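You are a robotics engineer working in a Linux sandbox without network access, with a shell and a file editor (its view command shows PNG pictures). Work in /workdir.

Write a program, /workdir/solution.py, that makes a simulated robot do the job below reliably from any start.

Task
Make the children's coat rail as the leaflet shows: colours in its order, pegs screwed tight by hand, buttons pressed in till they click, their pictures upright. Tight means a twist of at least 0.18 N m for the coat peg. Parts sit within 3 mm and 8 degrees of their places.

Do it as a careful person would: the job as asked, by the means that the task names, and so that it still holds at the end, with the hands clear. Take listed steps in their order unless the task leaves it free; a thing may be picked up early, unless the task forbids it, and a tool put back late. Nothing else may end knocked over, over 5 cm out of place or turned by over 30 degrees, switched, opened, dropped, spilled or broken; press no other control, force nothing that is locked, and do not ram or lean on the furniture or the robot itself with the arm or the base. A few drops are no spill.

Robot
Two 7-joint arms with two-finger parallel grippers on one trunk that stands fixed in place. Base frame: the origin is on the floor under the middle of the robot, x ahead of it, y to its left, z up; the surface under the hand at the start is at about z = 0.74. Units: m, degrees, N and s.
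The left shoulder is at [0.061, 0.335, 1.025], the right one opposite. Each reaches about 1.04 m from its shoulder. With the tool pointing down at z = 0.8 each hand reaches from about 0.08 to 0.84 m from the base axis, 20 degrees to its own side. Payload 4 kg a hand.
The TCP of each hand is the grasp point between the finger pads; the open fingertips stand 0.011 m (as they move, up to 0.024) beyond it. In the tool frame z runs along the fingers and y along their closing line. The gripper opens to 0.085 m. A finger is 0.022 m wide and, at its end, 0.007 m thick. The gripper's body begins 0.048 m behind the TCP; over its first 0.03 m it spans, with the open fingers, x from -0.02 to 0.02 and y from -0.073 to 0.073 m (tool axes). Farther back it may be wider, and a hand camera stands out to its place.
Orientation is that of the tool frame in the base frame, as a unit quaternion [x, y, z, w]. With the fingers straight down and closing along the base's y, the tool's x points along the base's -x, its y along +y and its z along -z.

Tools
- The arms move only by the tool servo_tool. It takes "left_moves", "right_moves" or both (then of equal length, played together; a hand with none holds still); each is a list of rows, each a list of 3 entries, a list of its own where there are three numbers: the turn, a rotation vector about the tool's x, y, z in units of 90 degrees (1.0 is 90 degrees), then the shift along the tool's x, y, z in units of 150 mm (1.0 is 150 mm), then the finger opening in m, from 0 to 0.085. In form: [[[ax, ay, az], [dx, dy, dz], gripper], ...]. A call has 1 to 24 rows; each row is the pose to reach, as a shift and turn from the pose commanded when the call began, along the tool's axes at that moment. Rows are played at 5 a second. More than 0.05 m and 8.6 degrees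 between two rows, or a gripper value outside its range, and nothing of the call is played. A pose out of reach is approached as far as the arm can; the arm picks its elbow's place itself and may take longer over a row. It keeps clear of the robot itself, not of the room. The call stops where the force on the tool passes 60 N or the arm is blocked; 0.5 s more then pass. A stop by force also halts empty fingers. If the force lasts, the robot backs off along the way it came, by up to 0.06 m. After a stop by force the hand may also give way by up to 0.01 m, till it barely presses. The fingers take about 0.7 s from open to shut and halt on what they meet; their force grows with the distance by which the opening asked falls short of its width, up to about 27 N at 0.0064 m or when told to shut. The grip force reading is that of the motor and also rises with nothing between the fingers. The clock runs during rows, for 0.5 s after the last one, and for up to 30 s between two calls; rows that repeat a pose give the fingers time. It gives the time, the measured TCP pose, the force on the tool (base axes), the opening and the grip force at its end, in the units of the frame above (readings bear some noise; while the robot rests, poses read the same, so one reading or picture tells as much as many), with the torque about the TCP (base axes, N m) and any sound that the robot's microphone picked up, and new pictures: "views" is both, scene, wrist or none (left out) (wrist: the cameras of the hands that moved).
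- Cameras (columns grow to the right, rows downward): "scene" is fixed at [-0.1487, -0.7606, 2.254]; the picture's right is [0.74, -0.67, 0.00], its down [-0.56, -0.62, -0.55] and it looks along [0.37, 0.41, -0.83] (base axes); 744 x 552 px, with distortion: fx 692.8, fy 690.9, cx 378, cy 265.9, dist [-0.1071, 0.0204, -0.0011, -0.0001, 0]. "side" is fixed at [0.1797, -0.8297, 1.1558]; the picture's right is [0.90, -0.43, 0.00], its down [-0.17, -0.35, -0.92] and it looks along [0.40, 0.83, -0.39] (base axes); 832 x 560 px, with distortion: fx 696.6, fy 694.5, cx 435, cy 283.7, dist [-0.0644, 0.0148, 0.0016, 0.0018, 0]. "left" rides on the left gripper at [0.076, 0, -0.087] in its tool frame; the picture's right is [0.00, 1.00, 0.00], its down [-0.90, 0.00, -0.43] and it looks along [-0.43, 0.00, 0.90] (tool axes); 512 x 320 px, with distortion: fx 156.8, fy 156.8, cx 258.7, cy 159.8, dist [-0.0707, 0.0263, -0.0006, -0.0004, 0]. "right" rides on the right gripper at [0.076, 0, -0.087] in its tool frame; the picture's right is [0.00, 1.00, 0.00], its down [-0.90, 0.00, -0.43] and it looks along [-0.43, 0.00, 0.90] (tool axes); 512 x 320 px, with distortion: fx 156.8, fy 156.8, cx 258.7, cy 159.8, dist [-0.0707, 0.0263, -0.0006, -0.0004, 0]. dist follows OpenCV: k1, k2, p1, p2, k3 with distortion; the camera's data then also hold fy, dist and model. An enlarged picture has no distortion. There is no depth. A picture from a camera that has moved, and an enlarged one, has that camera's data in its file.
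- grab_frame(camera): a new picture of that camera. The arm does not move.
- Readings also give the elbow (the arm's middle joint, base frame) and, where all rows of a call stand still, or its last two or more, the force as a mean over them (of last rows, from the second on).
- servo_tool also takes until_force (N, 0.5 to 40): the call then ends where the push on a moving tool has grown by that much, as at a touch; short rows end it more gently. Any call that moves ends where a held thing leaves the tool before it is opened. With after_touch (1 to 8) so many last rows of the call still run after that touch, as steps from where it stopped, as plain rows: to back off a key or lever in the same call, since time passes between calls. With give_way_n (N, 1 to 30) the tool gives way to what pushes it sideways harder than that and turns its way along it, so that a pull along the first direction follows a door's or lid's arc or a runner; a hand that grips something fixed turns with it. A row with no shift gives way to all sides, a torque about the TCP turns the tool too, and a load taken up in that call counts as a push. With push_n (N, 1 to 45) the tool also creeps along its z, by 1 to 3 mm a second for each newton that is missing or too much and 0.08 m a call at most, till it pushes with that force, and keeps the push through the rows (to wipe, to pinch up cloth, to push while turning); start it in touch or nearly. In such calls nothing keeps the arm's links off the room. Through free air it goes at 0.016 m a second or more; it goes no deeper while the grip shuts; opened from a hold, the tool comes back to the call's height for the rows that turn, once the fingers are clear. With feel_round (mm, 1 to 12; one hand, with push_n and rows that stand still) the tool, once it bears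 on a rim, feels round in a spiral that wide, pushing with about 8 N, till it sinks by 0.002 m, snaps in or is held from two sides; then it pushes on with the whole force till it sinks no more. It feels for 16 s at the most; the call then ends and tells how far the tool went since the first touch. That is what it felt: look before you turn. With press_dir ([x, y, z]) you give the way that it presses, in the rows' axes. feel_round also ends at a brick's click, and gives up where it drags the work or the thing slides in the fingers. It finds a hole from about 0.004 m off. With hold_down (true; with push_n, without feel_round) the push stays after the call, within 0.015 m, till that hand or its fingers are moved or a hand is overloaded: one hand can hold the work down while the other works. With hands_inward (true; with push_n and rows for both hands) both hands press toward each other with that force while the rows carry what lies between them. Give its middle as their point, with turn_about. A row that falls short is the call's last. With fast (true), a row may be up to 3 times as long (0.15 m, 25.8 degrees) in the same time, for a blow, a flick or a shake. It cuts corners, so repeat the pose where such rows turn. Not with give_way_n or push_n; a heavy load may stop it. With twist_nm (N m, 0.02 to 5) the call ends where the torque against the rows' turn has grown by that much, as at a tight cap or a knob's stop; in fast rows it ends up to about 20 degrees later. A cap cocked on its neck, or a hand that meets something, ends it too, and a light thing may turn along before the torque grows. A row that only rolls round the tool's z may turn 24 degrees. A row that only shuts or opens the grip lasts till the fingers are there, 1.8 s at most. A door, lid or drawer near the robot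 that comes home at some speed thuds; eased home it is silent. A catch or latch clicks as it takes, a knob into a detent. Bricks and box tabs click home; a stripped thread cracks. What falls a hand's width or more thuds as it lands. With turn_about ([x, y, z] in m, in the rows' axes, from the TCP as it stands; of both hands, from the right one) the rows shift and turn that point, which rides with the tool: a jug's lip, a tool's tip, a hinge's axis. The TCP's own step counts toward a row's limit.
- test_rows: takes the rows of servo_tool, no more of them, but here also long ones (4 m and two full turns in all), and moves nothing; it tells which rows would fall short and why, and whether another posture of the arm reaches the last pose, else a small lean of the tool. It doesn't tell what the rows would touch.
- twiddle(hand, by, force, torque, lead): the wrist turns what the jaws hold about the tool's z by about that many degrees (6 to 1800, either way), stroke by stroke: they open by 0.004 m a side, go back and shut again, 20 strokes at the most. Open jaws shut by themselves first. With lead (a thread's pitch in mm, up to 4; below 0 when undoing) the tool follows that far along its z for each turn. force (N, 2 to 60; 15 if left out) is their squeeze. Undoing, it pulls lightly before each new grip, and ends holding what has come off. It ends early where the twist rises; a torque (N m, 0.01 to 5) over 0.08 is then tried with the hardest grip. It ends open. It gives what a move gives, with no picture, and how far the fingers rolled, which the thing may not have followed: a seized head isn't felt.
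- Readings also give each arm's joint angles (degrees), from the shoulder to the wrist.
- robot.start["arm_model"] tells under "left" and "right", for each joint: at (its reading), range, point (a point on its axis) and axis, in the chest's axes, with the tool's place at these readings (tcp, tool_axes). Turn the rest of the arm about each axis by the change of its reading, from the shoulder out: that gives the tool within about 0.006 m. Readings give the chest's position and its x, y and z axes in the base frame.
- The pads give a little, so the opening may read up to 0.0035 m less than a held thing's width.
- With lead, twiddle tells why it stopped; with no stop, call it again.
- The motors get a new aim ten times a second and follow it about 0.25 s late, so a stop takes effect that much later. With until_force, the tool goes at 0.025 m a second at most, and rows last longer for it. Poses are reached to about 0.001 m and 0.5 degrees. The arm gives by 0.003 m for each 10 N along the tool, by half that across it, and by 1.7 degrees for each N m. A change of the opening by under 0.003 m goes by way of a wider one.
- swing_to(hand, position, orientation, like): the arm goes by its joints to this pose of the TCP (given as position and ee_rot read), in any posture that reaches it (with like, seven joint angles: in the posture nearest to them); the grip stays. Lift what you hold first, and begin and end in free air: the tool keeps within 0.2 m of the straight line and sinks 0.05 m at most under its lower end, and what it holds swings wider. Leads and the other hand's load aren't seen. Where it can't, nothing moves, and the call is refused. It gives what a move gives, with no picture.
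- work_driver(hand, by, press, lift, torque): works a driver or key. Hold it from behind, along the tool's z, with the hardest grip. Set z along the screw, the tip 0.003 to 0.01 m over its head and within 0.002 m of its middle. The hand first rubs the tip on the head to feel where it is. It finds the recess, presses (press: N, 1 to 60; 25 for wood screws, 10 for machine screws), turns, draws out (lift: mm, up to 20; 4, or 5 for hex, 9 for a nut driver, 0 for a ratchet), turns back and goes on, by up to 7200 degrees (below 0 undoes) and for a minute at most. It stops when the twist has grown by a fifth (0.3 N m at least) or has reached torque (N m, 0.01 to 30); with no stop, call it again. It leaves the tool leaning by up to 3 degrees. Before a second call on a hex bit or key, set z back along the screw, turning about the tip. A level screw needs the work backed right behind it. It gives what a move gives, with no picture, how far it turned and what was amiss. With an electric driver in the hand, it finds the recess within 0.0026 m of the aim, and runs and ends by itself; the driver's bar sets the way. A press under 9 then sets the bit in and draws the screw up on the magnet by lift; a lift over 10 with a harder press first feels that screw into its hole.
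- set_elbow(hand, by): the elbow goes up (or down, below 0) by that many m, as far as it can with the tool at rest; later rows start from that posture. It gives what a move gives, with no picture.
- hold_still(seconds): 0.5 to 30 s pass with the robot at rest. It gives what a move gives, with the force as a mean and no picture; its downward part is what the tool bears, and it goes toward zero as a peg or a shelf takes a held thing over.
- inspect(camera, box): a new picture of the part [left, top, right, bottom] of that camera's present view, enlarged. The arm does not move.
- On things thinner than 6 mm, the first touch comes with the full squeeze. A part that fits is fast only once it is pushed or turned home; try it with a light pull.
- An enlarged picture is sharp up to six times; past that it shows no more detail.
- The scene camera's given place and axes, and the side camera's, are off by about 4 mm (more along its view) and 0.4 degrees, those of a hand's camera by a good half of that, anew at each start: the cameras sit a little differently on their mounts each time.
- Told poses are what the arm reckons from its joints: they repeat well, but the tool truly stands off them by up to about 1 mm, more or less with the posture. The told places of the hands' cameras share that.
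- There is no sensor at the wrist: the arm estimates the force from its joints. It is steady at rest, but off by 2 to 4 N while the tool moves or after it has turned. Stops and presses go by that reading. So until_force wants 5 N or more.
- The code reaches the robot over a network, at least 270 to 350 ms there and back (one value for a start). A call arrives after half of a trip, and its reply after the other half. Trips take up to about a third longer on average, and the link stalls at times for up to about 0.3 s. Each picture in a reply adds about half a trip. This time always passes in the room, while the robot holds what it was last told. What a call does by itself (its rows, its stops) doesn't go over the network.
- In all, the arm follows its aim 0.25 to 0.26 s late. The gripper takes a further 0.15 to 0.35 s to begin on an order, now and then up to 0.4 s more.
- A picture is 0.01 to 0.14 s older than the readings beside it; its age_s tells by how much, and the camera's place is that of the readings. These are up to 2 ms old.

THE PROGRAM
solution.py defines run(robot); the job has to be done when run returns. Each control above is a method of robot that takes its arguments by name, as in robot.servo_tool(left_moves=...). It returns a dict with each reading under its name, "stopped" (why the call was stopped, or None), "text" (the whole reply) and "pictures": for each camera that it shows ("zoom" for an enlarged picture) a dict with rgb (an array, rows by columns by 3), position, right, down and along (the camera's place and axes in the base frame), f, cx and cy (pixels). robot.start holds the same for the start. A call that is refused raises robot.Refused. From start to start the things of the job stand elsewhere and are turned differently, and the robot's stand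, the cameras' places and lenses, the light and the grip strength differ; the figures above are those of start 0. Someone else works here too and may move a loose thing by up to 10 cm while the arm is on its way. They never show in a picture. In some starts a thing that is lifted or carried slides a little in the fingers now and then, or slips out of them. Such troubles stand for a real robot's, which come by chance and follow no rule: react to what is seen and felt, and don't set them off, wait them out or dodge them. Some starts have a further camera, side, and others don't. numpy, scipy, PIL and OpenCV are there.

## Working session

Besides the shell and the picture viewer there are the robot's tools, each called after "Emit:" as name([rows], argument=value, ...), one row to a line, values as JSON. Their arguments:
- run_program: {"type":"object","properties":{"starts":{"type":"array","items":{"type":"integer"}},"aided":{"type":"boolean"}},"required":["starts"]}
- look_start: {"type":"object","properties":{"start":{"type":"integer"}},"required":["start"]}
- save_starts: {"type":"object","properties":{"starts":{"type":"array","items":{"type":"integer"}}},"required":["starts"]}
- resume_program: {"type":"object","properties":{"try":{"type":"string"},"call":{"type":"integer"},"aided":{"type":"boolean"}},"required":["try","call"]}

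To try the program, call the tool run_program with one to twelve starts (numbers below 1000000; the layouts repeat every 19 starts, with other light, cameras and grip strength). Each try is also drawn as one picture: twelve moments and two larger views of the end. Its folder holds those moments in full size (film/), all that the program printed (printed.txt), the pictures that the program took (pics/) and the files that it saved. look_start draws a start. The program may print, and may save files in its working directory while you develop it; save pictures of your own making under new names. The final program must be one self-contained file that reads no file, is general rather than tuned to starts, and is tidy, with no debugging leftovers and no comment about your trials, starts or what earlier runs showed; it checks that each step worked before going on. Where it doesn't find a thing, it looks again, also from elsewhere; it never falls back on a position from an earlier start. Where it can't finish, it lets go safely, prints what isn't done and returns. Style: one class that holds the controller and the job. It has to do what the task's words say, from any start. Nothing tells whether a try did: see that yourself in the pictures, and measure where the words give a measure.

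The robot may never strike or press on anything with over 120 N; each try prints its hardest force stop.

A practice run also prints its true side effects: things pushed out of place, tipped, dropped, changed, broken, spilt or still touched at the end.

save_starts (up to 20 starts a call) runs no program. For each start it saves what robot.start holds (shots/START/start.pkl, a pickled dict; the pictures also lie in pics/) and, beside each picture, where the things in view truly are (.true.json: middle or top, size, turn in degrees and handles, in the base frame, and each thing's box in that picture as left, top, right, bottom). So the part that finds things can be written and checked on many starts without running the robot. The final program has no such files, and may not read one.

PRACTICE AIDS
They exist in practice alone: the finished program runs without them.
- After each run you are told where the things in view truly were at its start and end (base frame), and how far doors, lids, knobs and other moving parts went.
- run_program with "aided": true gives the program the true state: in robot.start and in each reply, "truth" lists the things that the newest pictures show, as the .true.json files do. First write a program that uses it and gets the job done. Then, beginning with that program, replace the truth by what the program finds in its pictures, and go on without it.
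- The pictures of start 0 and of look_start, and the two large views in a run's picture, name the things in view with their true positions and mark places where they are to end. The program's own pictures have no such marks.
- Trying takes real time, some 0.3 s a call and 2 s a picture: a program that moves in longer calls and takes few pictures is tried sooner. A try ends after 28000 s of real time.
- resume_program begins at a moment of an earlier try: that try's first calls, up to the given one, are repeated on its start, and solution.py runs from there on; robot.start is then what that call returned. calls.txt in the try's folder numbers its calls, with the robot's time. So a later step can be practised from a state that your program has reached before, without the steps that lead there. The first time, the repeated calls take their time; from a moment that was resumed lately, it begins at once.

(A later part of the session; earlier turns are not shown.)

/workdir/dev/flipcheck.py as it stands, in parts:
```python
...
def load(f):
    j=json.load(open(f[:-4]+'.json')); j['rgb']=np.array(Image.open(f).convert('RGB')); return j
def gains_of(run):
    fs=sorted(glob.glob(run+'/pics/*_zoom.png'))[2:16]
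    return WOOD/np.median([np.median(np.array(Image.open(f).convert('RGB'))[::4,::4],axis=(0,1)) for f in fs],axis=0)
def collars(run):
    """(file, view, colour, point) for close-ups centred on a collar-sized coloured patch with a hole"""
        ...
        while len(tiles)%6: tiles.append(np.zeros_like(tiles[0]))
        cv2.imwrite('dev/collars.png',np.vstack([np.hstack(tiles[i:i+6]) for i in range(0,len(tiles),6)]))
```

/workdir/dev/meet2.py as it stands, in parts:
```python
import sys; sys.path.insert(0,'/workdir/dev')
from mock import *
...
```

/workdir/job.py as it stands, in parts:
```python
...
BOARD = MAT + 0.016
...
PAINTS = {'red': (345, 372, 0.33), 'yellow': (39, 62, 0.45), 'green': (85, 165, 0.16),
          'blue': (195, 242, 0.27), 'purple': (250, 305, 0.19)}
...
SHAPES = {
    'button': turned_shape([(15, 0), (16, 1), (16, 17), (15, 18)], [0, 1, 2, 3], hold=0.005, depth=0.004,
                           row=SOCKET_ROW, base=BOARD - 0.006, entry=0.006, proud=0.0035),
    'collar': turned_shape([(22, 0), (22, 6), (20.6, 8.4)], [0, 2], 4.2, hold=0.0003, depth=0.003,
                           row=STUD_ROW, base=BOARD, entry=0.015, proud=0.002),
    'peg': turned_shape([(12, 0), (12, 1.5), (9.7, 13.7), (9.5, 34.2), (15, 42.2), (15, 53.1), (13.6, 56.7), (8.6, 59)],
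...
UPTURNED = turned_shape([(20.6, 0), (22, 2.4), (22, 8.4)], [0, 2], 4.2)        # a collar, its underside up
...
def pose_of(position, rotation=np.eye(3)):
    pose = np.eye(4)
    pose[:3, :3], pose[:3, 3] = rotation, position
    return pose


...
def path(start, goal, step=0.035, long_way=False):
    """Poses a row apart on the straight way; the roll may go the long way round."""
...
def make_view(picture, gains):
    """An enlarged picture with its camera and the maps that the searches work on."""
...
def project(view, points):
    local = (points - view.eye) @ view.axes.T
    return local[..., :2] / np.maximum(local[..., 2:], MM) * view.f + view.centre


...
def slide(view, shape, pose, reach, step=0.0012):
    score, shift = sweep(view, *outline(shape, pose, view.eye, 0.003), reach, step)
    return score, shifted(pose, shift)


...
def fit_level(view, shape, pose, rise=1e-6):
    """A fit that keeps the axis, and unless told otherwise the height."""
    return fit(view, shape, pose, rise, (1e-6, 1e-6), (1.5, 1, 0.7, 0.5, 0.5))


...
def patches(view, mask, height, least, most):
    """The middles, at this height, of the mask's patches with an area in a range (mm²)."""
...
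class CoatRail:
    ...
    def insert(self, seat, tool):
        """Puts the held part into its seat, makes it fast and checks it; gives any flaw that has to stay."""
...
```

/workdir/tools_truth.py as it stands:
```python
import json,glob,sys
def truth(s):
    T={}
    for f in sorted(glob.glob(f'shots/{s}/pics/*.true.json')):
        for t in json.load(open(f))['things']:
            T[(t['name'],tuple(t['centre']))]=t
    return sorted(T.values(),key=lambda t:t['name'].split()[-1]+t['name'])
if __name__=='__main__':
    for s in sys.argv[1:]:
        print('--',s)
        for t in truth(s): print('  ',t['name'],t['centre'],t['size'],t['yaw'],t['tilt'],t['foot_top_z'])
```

```bash
cd /workdir; cat > dev/flipcheck2.py <<'EOF'
"""For the close-ups of collars on their studs: scores of the upright and the upside-down model."""
import sys; sys.path.insert(0,'/workdir/dev')
from flipcheck import *
rows=[]
for run in sys.argv[1:]:
    g=gains_of(run); last={}
    for f in sorted(glob.glob(run+'/pics/*_zoom.png')):
        j=load(f)
        if j['f']<380: continue
        v=make_view(j,g)
        for colour,mask in v.colours.items():
            for p in patches(v,mask,BOARD+0.006,1350,2100):
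                if norm(project(v,p)-v.size/2)<45:
                    res=[]
                    for sh in (SHAPES['collar'],UPTURNED):
                        pose=pose_of([p[0],p[1],BOARD+0.0042])
                        _,pose=slide(v,sh,pose,0.005,0.0007)
                        res.append(fit_level(v,sh,pose,0.003))
                    if abs(res[0][1][2,3]-BOARD-0.0042)<0.005 and max(r[0] for r in res)>0.4:
                        last[colour]=(f,res[0][0],res[1][0])
    tiles=[]
    for c in PAINTS:
        if c in last:
            f,a,b=last[c]; im=cv2.imread(f); h,w=im.shape[:2]; im=cv2.resize(im[:, w//2-h//2:w//2+h//2],(330,330))
            cv2.putText(im,f'{run[-2:]} {os.path.basename(f)[:3]} up{a:.2f} dn{b:.2f}',(4,18),0,0.6,(255,255,0),2)
        else: im=np.zeros((330,330,3),np.uint8)
        tiles.append(im)
    rows.append(np.hstack(tiles))
cv2.imwrite('dev/collars.png',np.vstack(rows))
EOF
python3 dev/flipcheck2.py runs/018_start48 runs/020_start57 runs/020_start69 runs/020_start72 runs/020_start60
python3 - <<'EOF'
import cv2,numpy as np,os
ns=[151,153,158,163,170,171,173,178,184,185,186,187,188,190,196,197,198,199,206,207,208,209,211,215,216,217,218,220,221,223]
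t=[]
for n in ns:
    im=cv2.resize(cv2.imread(f'/workdir/runs/020_start62/pics/{n}_zoom.png'),(384,240)); cv2.putText(im,str(n),(4,18),0,0.6,(255,255,0),2); t.append(im)
cv2.imwrite('/workdir/dev/s62_sheet.png',np.vstack([np.hstack(t[i:i+5]) for i in range(0,30,5)]))
EOF
```

```text
(no output)
```

View /workdir/dev/collars.png

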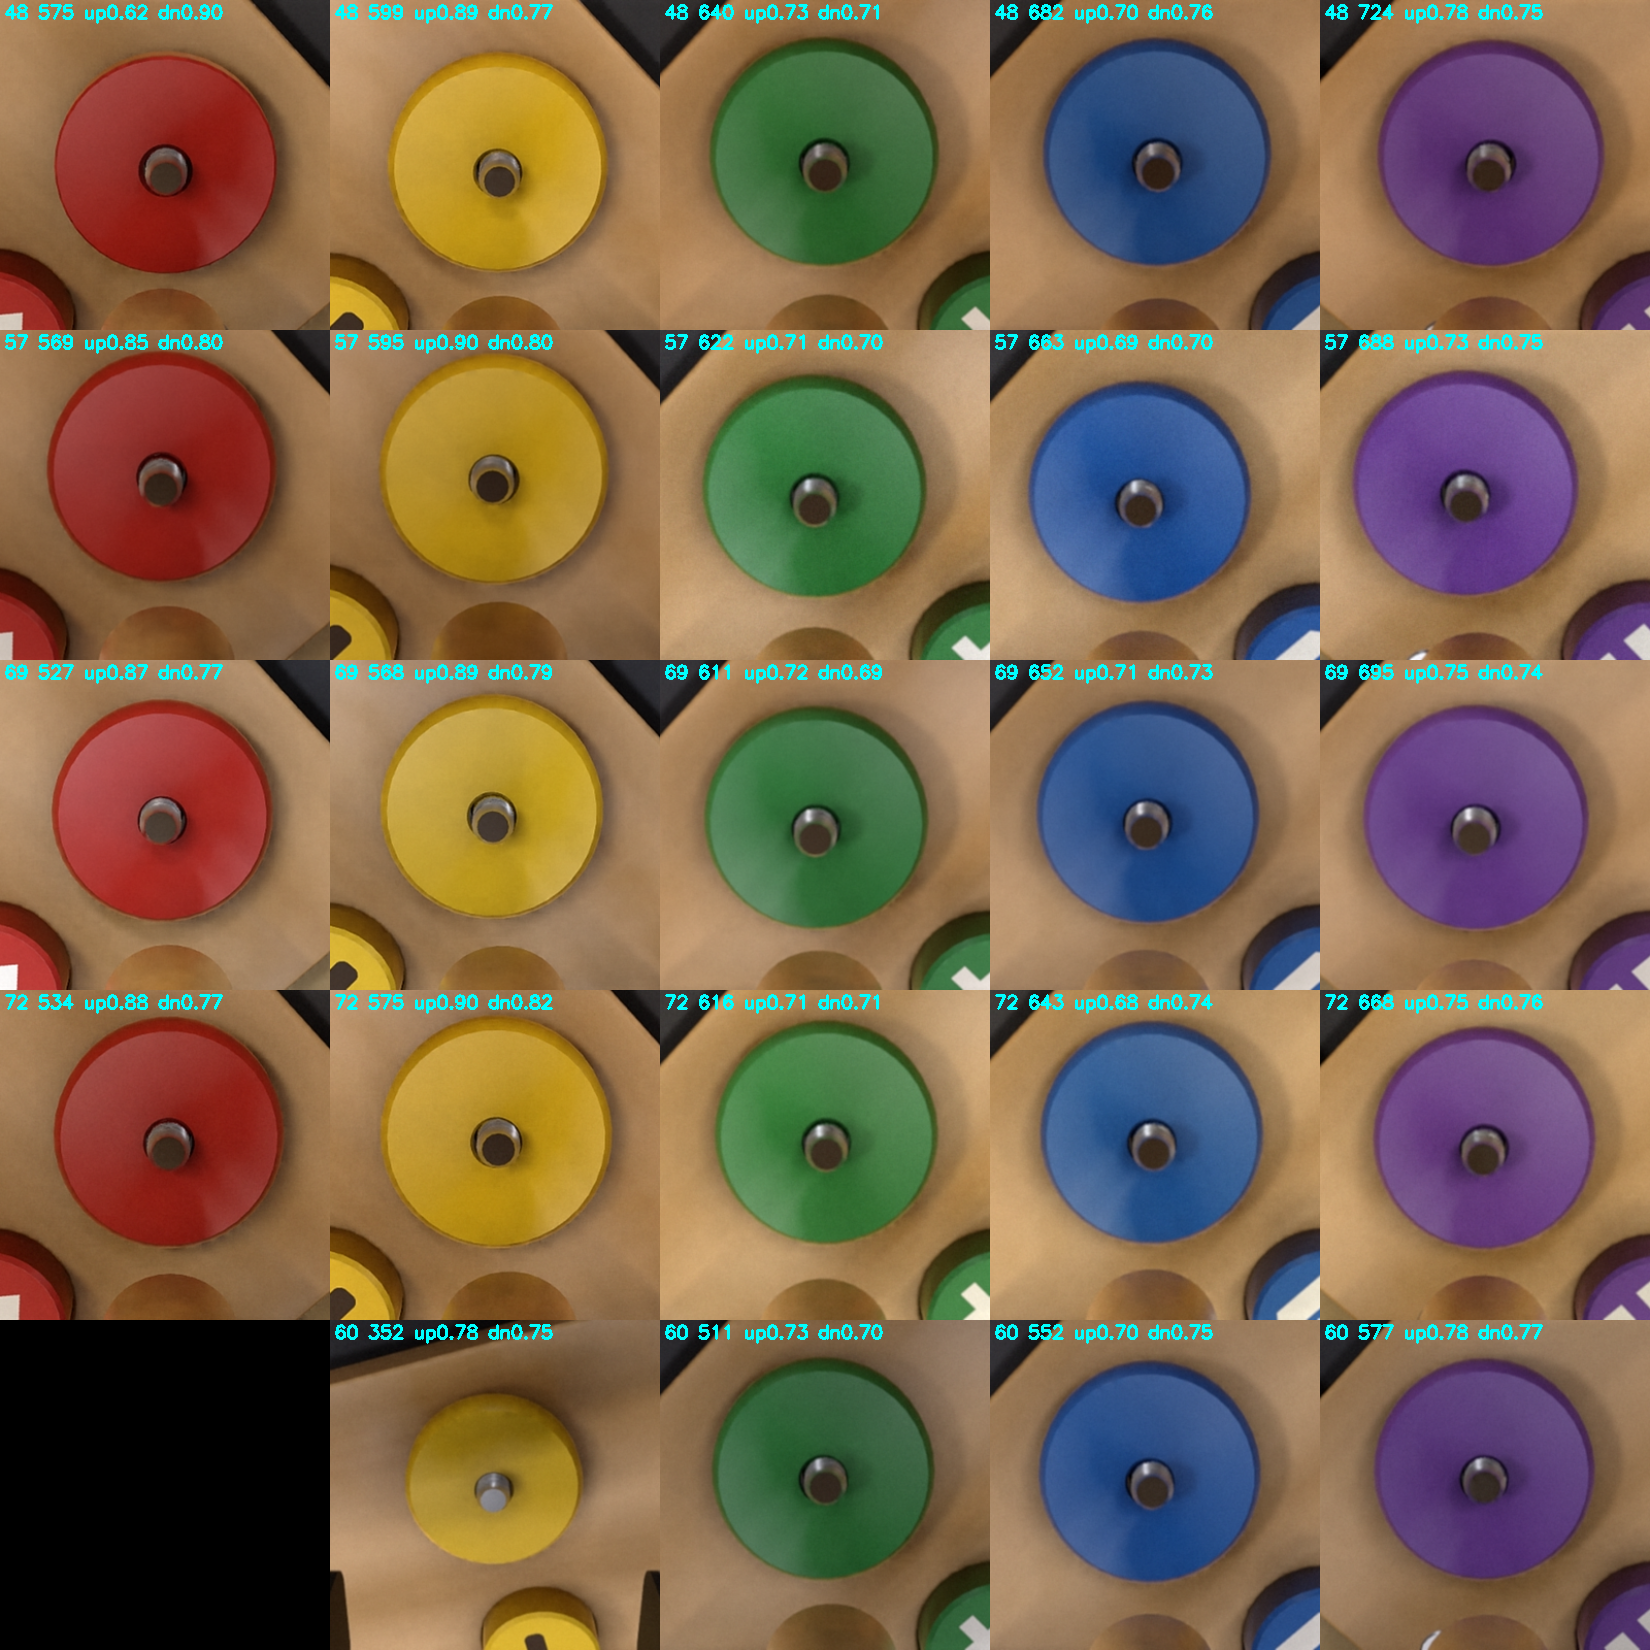

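View /workdir/dev/s62_sheet.png

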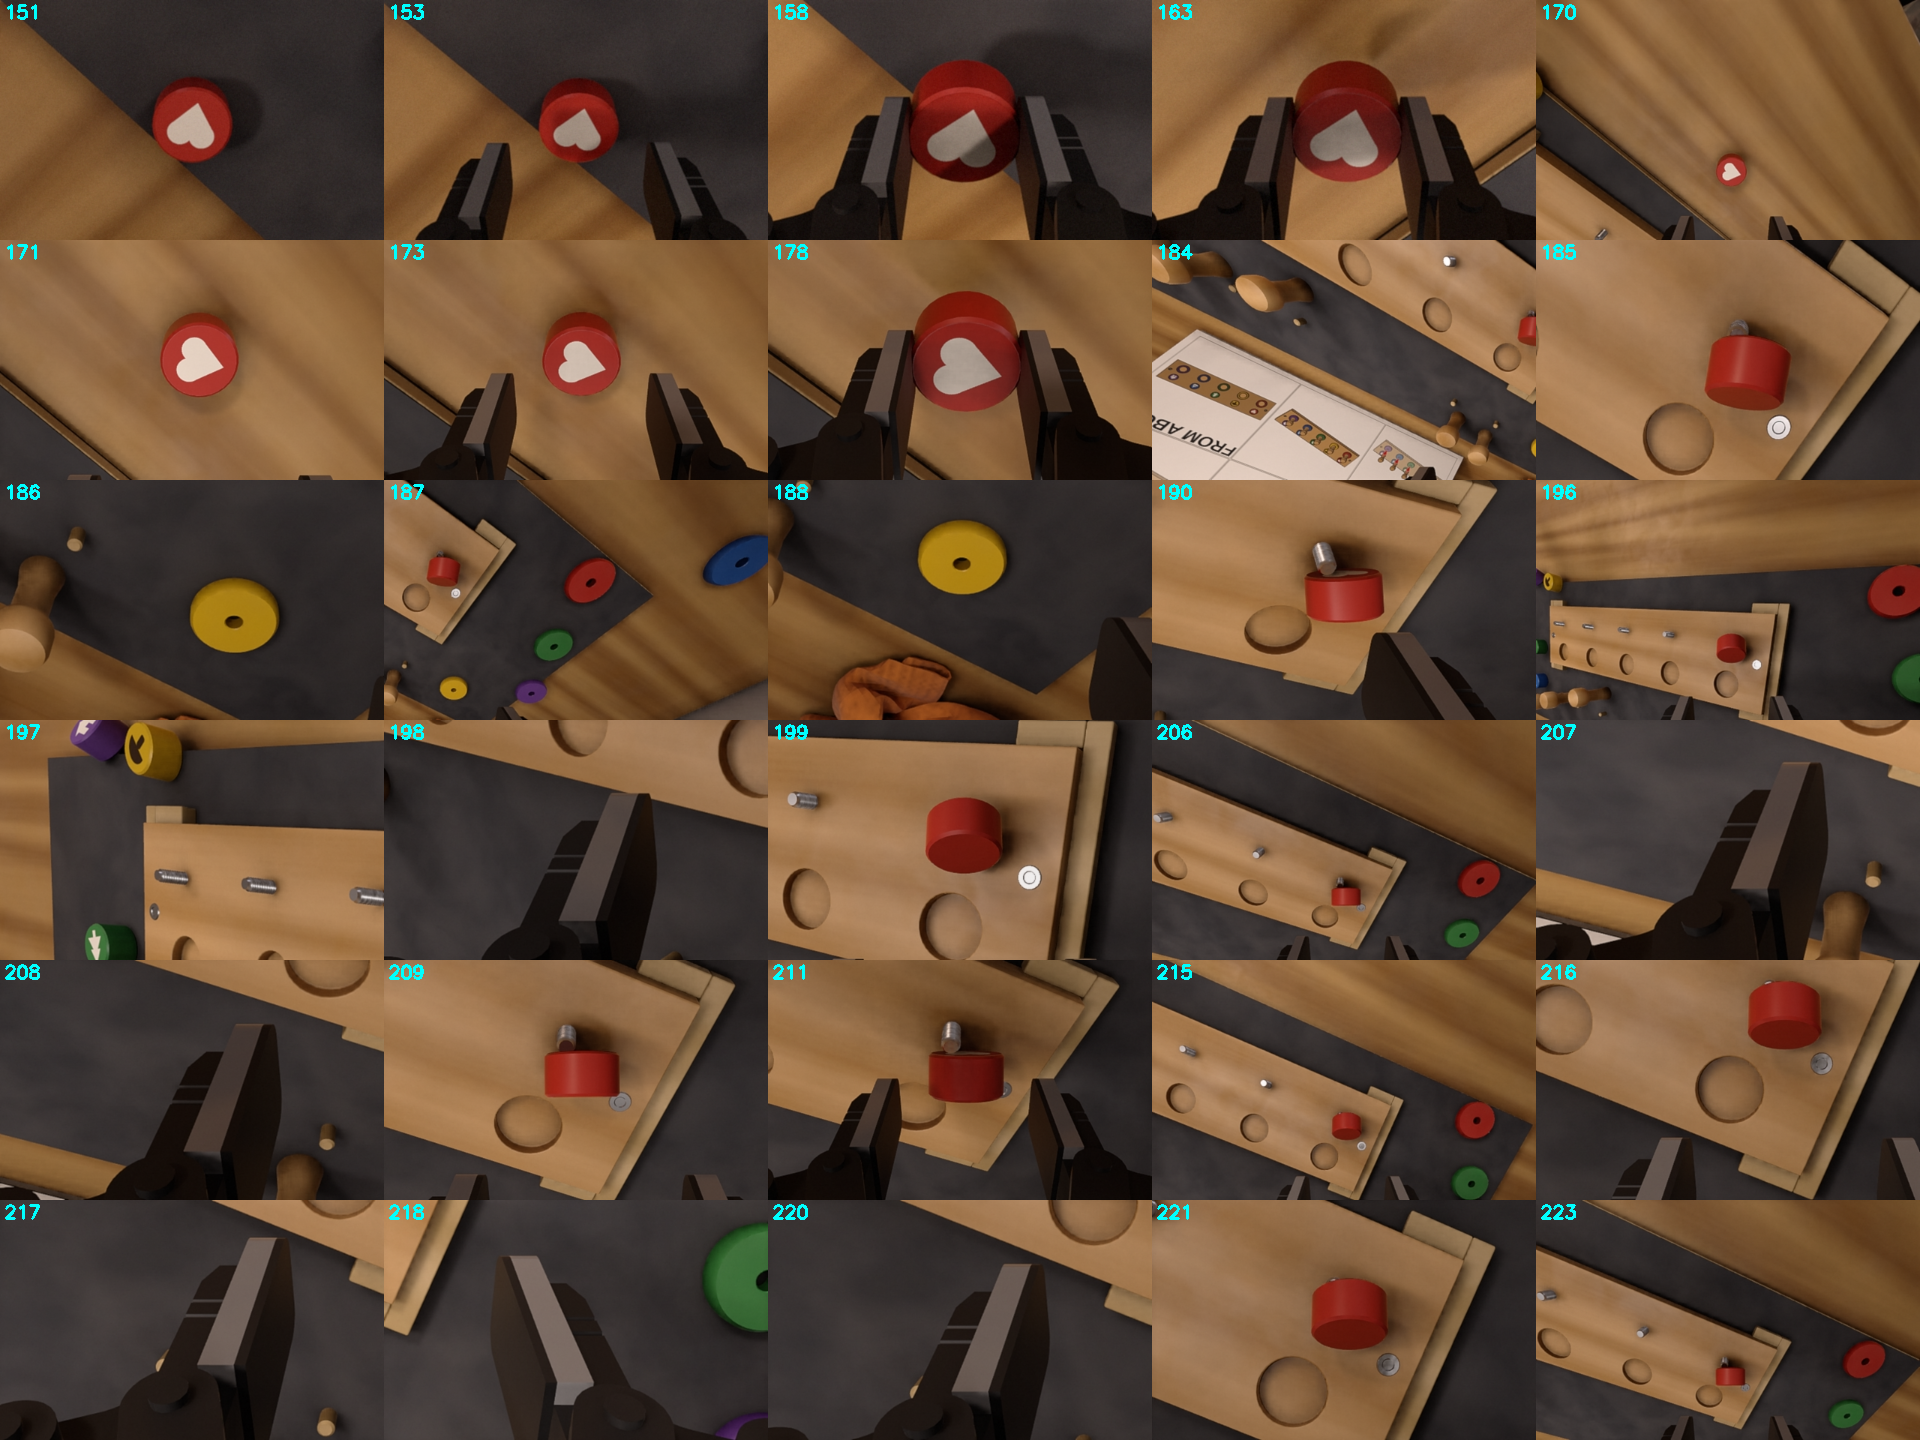

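```bash
cd /workdir; cat dev/replay.py; cat dev/make.py; cat dev/trailer.py; cat dev/s48.py | head -60
```

```text
"""Dry run of solution.py against the recorded replies of a run, as long as the calls agree in kind."""
import sys,os,runpy; sys.path.insert(0,'/workdir/dev')
from rec import load,reply
s,c=load(sys.argv[1])
class R:
    start=s; n=0
    class Refused(Exception): pass
    def __getattr__(r,name):
        def f(**k):
            r.n+=1
            if r.n>=len(c) or c[r.n][0]!=name: print('diverged at',r.n,name); sys.exit()
            return reply(c,r.n)
        return f
os.makedirs('/tmp/replay',exist_ok=True); os.chdir('/tmp/replay'); runpy.run_path('/workdir/solution.py')['run'](R())
import sys
dev=sys.argv[1] if len(sys.argv)>1 else 'job.build()'
res=sys.argv[2] if len(sys.argv)>2 else None
open('/workdir/solution.py','w').write(open('/workdir/job.py').read()+open('/workdir/dev/trailer.py').read()+f'DEV = {dev!r}\nRESUME = {res!r}\n')


# ===== development logging (not part of the final program) =====
import pickle as _pk, time as _tm, traceback as _tb, os as _os
np.set_printoptions(suppress=True, precision=4, linewidth=200)
_L = open('log.txt', 'w'); _rec = []; _job = [None]
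def _fmt(x):
    if isinstance(x, np.ndarray) and x.shape == (4, 4):
        return f'<{(x[:3,3]*1000).round(1)} z{x[:3,2].round(2)} b{bearing(x[:3,0]):.1f}>'
    if isinstance(x, Record):
        if hasattr(x, 'kind'): return f'[{x.colour} {x.kind} {_fmt(x.pose)}{"" if x.sure else "?"}]'
        if hasattr(x, 'tool'): return '{' + ' '.join(f'{k}={_fmt(v)}' for k, v in vars(x).items() if k != 'grip') + '}'
        return 'rec'
    if isinstance(x, (float, np.floating)): return f'{x:.4f}'
    if isinstance(x, (list, tuple)): return '(' + ','.join(map(_fmt, x[:6])) + ')'
    return '' if callable(x) else str(x)[:60]
def _log(*a):
    j = _job[0]; _L.write(f'{len(_rec):4d} {j.state["time"] if j else 0:7.1f} ' + ' '.join(map(_fmt, a)) + '\n'); _L.flush()
def _wrap(name, extra=None):
    f = getattr(CoatRail, name)
    def g(self, *a, **k):
        t = _tm.process_time()
        try: r = f(self, *a, **k)
        except RuntimeError as e:
            _log(name, 'RAISED', e); raise
        _log(name, self.hand, *a, '->', r, *(extra(self) if extra else ()), f'cpu{_tm.process_time()-t:.1f}'); return r
    setattr(CoatRail, name, g)
for _n in ('mount', 'plan_pick', 'examine', 'examine_dowel', 'measure_seat', 'screw', 'set_down', 'recover', 'make_way', 'close_in', 'check_seated'): _wrap(_n)
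_wrap('find_board', lambda s: (s.board,)); _wrap('calibrate', lambda s: (s.arms[s.hand].camera_fix * 1000, s.arms[s.hand].offset * 1000, s.board))
_wrap('measure_layout', lambda s: (s.layout.mat.ravel(), s.layout.table, s.layout.leaflet_ends, s.layout.leaflet)); _wrap('read_leaflet', lambda s: (s.order,))
_wrap('turn_over'); _wrap('rest', lambda s: (np.round(s.state[s.hand + '_joint angles']),)); _wrap('close_on', lambda s: (s.tool(), s.state[s.hand + '_gripper_width'], np.array(s.state['left_force']), np.array(s.state['right_force']), np.round(s.state[s.hand + '_joint angles']))); _wrap('measure_grip', lambda s: (s.held.grip, 'UPTURNED' if s.held.upturned else '')); _wrap('line_up', lambda s: (s.tool(),)); _wrap('study')
_wrap('press', lambda s: (s.heard,)); _wrap('unscrew'); _wrap('enter', lambda s: (s.tool(), s.heard)); _wrap('approach', lambda s: (s.tool(), s.state[s.hand + '_force']))
_wrap('search', lambda s: ('\n      '.join([''] + [_fmt(p) for p in s.parts]) if len(_rec) - _seen[0] > 0 and not _seen.__setitem__(0, len(_rec)) and not s.fitted else '',)); _seen = [0]
_bf = best_fits
def best_fits(view, guesses, reach, **k):
    r = _bf(view, guesses, reach, **k); _log('   fit', len(guesses), r[0].score, r[0].kind, r[0].pose, 'U' if r[0].shape is UPTURNED else '', max([0] + [f.score for f in r if f.shape is not r[0].shape])); return r
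_mount = CoatRail.mount
def _mount2(self, kind, slot):
    _pk.dump({k: v for k, v in vars(self).items() if k not in ('robot', 'state') and not callable(v)}, open(f'ck_{len(_rec)}.pkl', 'wb')); _log('=== MOUNT', kind, slot)
    return _mount(self, kind, slot)
CoatRail.mount = _mount2
class _Tap:
    def __init__(s, robot): s.r = robot; s.start = robot.start; s.Refused = robot.Refused; s.f = open('rec.pkl', 'wb'); _pk.dump(robot.start, s.f)
    def __getattr__(s, n):
        def f(**k):
            r = getattr(s.r, n)(**k); _rec.append(n)
            small = dict(r); small['pictures'] = {c: {a: (cv2.imencode('.png', b)[1] if a == 'rgb' else b) for a, b in p.items()} for c, p in (r.get('pictures') or {}).items()}
            _pk.dump((n, k, small), s.f); s.f.flush()
            if n in ('twiddle', 'swing_to', 'set_elbow') or r.get('stopped') or r.get('heard') or 'out of reach' in r['text']:
                h = _job[0].hand; _log('   *', n, (r.get('stopped') or '')[-50:], r.get('heard'), r.get('fingers rolled'), np.round(r[h + '_joint angles']), np.array(r[h + '_position']), r[h + '_gripper_width'])
            return r
        return f
def run(robot):
    tap = _Tap(robot)
    try:
        if RESUME:
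            job = CoatRail.__new__(CoatRail); vars(job).update(_pk.load(open(RESUME, 'rb'))); job.robot = tap; job.state = dict(robot.start); job.get_ready = lambda: None
        else: job = CoatRail(tap)
        _job[0] = job
        exec(DEV)
    except Exception:
        _L.write(_tb.format_exc()); _L.flush(); raise
import sys, json, numpy as np, cv2
sys.path.insert(0,'/workdir')
from job import *
from PIL import Image
def load(run,n):
    j=json.load(open(f'{run}/pics/{n:03d}_zoom.json'))
    j['rgb']=np.array(Image.open(f'{run}/pics/{n:03d}_zoom.png').convert('RGB'))
    if 'f' not in j: j['f']=j['fx']
    return j
run='runs/017_start48'
tints=[make_view(load(run,n),np.ones(3)).tint for n in (48,49,50,52,53,55,57,58,59,62,63,64,67,68,69)]
gains=WOOD/np.median(tints,axis=0); print('gains',gains)
shape=SHAPES['collar']
grip=pose_of([0,0,fingertip(0.044)-shape.depth+shape.hold],np.diag([-1.,1,-1]))
print('nominal',grip[:3,3]*1000)
tiles=[]
for n in (310,315,317,320,326,328,336,338,None,357,363,365):
    if n is None:
        grip=pose_of([0,0,fingertip(0.044)-shape.depth+shape.hold],np.diag([-1.,1,-1])); continue
    p=load(run,n); view=make_view(p,gains)
    tool=pose_of(view.eye,view.axes.T)@inv(CAMERA); pivot=pose_of(shape.hold*UP)
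    axis=unit(grip[:3,2]*[1,0,1])
    expected=tool@pose_of(grip[:3,3],np.column_stack([np.cross(LEFT,axis),LEFT,axis]))
    for pitches,reach in (([0],0.004),(range(-48,49,8),0.014)):
        guesses=[('collar',expected@pivot@pose_of(0,turn(LEFT,pitch))@inv(pivot)) for pitch in pitches]
        fits=best_fits(view,guesses,reach,tilt=(1e-6,0.1)); best=fits[0]
        if best.score>0.55: break
    pose=best.pose; s2=None
    if angle(pose[:3,2],-tool[:3,2])<2:
        s2,pose=fit_level(view,shape,stood(pose[:3,3],-tool[:3,2]),0.005)
    pose=stood(pose[:3,3],pose[:3,2],(tool@grip)[:3,0])
    grip=inv(tool)@pose
    print(n,'pitches',len(pitches),'score %.2f'%best.score,s2 and round(s2,2),'grip mm',np.round(grip[:3,3]*1000,1),'pitch %.1f'%angle(grip[:3,2],-UP), [ (round(f.score,2), np.round((inv(tool)@f.pose)[:3,3]*1000,1).tolist()) for f in fits[:3]])
    im=p['rgb'][...,::-1].copy()
    for q in project(view,outline(shape,pose,view.eye)[0]): cv2.circle(im,(int(round(q[0])),int(round(q[1]))),1,(0,255,0),-1)
    im=cv2.resize(im,(480,300)); cv2.putText(im,str(n),(4,18),0,0.6,(255,255,0),2); tiles.append(im)
while len(tiles)%4: tiles.append(np.zeros_like(tiles[0]))
cv2.imwrite('dev/s48_fit.png',np.vstack([np.hstack(tiles[i:i+4]) for i in range(0,len(tiles),4)]))
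```

```bash
cd /workdir; cat dev/mock.py; cat dev/stress.py; nproc; free -g
```

```text
"""Offline check of the planner: ideal robot, perception replaced by the truth."""
import sys,pickle,time,importlib,numpy as np
sys.path.insert(0,'/workdir')
import job; from job import *
from tools_truth import truth
np.set_printoptions(suppress=True,precision=3,linewidth=200)
def emulate(arm,q,goal,n=3):
    for _ in range(n):
        tool,J,pts=arm_state(arm,q)
        e=np.r_[goal[:3,3]-tool[:3,3],rotvec(goal[:3,:3]@tool[:3,:3].T)]
        q=q+J.T@np.linalg.solve(J@J.T+1e-6*np.eye(6),e)
    return q
def world(s):
    T=truth(s); b=[t for t in T if 'board' in t['name']][0]['centre']; board=pose_of([b[0],b[1],0]); parts=[]
    for t in T:
        kind=t['name'].split()[-1]
        if kind not in STEPS: continue
        c=np.array(t['centre']); x,y=c[0]-b[0],c[1]-b[1]; axis=UP
        if t['tilt']>1:
            out=min([(abs(x+.105),-AHEAD),(abs(x-.193),AHEAD),(abs(y+.4),-LEFT),(abs(y-.4),LEFT)],key=lambda a:a[0])[1]
            axis=np.cos(np.radians(t['tilt']))*UP+np.sin(np.radians(t['tilt']))*out
            if t['tilt']==90: axis=unit(np.array([.08,-.99,0]))
        else: c[2]=(MAT if c[2]-SHAPES[kind].half>.745 else TABLE)+SHAPES[kind].half
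        a=np.radians(t['yaw']+90)
        parts.append(Record(kind=kind,colour=None if kind=='peg' else t['name'].split()[0],pose=pose_of(c,swing(UP,axis)@turn(UP,t['yaw']+90)),loose=True,grip=None,upturned=False,sure=True,sightings=[]))
    for y in (-.21,-.14,-.07,.14,.21): parts.append(Record(kind='dowel',colour=None,pose=board@pose_of([.131,y,MAT+.005]),loose=False,grip=None))
    return board,parts
class Robot:
    class Refused(Exception): pass
    def __init__(s,n): s.start=pickle.load(open(f'/workdir/shots/{n}/start.pkl','rb'))
class Mock(CoatRail):
    verbose=False
    def __init__(s,n):
        super().__init__(Robot(n)); s.n=n; s.t=0; s.calls=0; s.events=[]; s.worst=1
        s.board,s.parts=world(n)
        s.layout=Record(mat=np.array([[-.105,.193],[-.399,.399]]),table=[-.595,.633],leaflet_ends=[-.23,.2],leaflet=s.board@pose_of([.225,0,TABLE],turn(LEFT,LEAFLET_LEAN)))
        s.order=list(PAINTS)
    def put(s,hand,q):
        tool=arm_state(s.arms[hand],q)[0]
        s.state.update({hand+'_position':tool[:3,3],hand+'_ee_rot':Rotation.from_matrix(tool[:3,:3]).as_quat(),hand+'_joint angles':np.degrees(q)})
    def call(s,control,**a):
        s.calls+=1; s.t+=.9; h=a.get('hand',s.hand); arm=s.arms[h]; q=s.joints(h)
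        if control=='swing_to':
            s.put(h,emulate(arm,np.radians([-12,4,-12,116,1,60,134]),pose_of(a['position'],Rotation.from_quat(a['orientation']).as_matrix()),8)); s.t+=4
        elif control=='set_elbow':
            goal=s.tool(h); z0=arm_state(arm,q)[2][3][2]; s.t+=2
            for _ in range(60):
                _,J,p=arm_state(arm,q); n=np.linalg.svd(J)[2][-1]*.02
                c=max((emulate(arm,q+k*n,goal,1) for k in (1,-1)),key=lambda q:arm_state(arm,q)[2][3][2]); z=arm_state(arm,c)[2][3][2]
                if z<=p[3][2]+1e-5 or z>z0+a['by'] or (c<JOINT_LIMITS[0]).any() or (c>JOINT_LIMITS[1]).any(): break
                q=c
            s.put(h,q)
        elif control=='servo_tool':
            start=s.tool(h); last=start
            for r,d,g in a[h+'_moves']:
                goal=start@pose_of(np.array(d)*.15,Rotation.from_rotvec(np.array(r)*np.pi/2).as_matrix())
                dd,da=apart(last,goal); assert dd<.05 and da<8.6,(dd,da); last=goal; s.t+=.2
                q=emulate(arm,q,goal)
                if (q<JOINT_LIMITS[0]-.06).any() or (q>JOINT_LIMITS[1]+.06).any(): s.ev('LIMIT',np.degrees(q).round())
                if g>0: s.state[h+'_gripper_width']=g
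                elif s.target is not None: s.state[h+'_gripper_width']=2*SHAPES[s.target.kind].radius
                cloud=s.cloud() if s.held else hull(s.state[h+'_gripper_width'])
                c=clearance(apply(goal,cloud),[o for o in s.obstacles(s.target)]) if not s.contact else 1
                if c<-.002: s.ev('HIT',round(c,4),goal[:3,3],sys._getframe(2).f_code.co_name,sys._getframe(4).f_code.co_name)
            s.put(h,q)
        return {'stopped':None}
    target=None; contact=False
    def ev(s,*a):
        if not s.events or s.events[-1][0]!=a[0] or a[0] not in('HIT','LIMIT'): s.events.append(a)
    def get_ready(s):
        s.straighten()
    def plan_pick(s,part,seat,manner):
        t=time.process_time(); p=super().plan_pick(part,seat,manner); t=time.process_time()-t; s.t+=t; s.target=part
        s.ev('pick',(part.colour or '')[:3]+part.kind[:3],None if p is None else f"{p.hand[0]} {'D' if p.direct else 's'} lean{angle(p.tool[:3,2],-UP):.0f} pitch{angle(p.grip[:3,2],-UP):.0f} yaw{yaw_of(p.tool):.0f} c{p.cost:.1f}",f'{t:.0f}s',part.pose[:3,3])
        return p
    def picture(s,box): s.t+=.7
    def scan(s,*a,**k): pass
    def search(s,e): pass
    def measure(s,part):
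        s.t+=.7
        if not s.in_sight(part.pose[:3,3]): s.ev('unseen',project(s.whole_view(),part.pose[:3,3]))
    def measure_grip(s): s.t+=.7
    def measure_seat(s,k,seat): s.t+=.7; return seat
    def check_seated(s,part,seat): s.t+=.7
    def screw(s): s.t+=120; return True
    def insert(s,seat,tool):
        r=super().insert(seat,tool); s.contact=False; return r
    def line_up(s,*a):
        s.contact=True; return super().line_up(*a)
    def enter(s,part,tool,feel): s.contact=True; s.move(tool); s.heard='snap'; return True
    def lower(s,most): s.contact=True; s.move(shifted(s.tool(),-(most-.002)*UP)); s.contact=False; return True
if __name__=='__main__':
    v='-v' in sys.argv
    for n in [int(a) for a in sys.argv[1:] if a!='-v']:
        m=Mock(n); t=time.time(); m.build()
        picks=[e for e in m.events if e[0]=='pick']
        print('##',n,'picks',len(picks),'calls',m.calls,'sim',round(m.t),'cpu',round(time.time()-t),flush=True)
        for e in m.events:
            if v or e[0]!='pick' or e[2] is None or float(e[3][:-1])>4: print('   ',*e)
"""Planner stress: one part displaced at random (pushed, or dropped and lying), earlier steps already fitted."""
import sys,io,contextlib; sys.path.insert(0,'/workdir/dev')
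from mock import *
def trial(seed,verbose=False):
    g=np.random.default_rng(seed); m=Mock(int(g.integers(19))); m.get_ready()
    kind=STEPS[g.integers(3)]; slot=int(g.integers(5))
    for k in STEPS:
        for i in range(5):
            if (k,i)==(kind,slot): break
            p=m.choose(k,i); p.pose=m.seat(k,i); p.loose=False; m.fitted.add((k,i))
        else: continue
        break
    part=m.choose(kind,slot); shape=SHAPES[kind]; dropped=g.random()<.5
    for _ in range(500):
        d=turn(UP,g.uniform(0,360))@AHEAD; c=part.pose[:3,3].copy()
        if dropped: t=g.random(); goal=[m.seat(kind,slot)[:3,3],apply(m.board,[-.175,0,0])][g.integers(2)]; c=c*(1-t)+t*goal+d*g.uniform(0,.1)
        else: c=c+d*g.uniform(.04,.1)
        axis=UP
        if dropped and (kind=='peg' or (kind=='button' and g.random()<.4)): axis=unit(turn(UP,g.uniform(0,360))@AHEAD+UP*(.07 if kind=='peg' else 0))
        elif dropped and kind=='button' and g.random()<.3: axis=-UP
        c[2]=m.ground(c)+rest_height(shape,axis); pose=stood(c,axis)@pose_of(0,turn(UP,g.uniform(0,360)))
        pts=apply(pose,skin(shape))
        if len({m.ground(p) for p in pts})==1 and clearance(pts+.002*UP,m.obstacles(part))>0 and m.on_table(c) and apply(inv(m.board),c)[0]<.22: break
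    part.pose=pose; out=io.StringIO(); t=time.time()
    with contextlib.redirect_stdout(out): m.persist(kind,slot)
    ok=(kind,slot) in m.fitted; picks=[e for e in m.events if e[0]=='pick']
    bad=[e for e in m.events if e[0] in('HIT','LIMIT')]
    print(seed,'OK ' if ok else 'FAIL','L',m.n,kind,slot,'drop' if dropped else 'push',apply(inv(m.board),c),axis,'picks',len(picks),'cpu',round(time.time()-t),*bad[:1],out.getvalue()[:70].replace('\n',';'),flush=True)
    if verbose:
        for e in m.events: print('   ',*e)
        print(out.getvalue())
    return m
if __name__=='__main__':
    if sys.argv[1]=='-v': [trial(int(a),True) for a in sys.argv[2:]]
    else:
        for seed in range(int(sys.argv[1]),int(sys.argv[2])): trial(seed)
2
               total        used        free      shared  buff/cache   available
Mem:               3           0           3           0           0           3
Swap:              0           0           0
```

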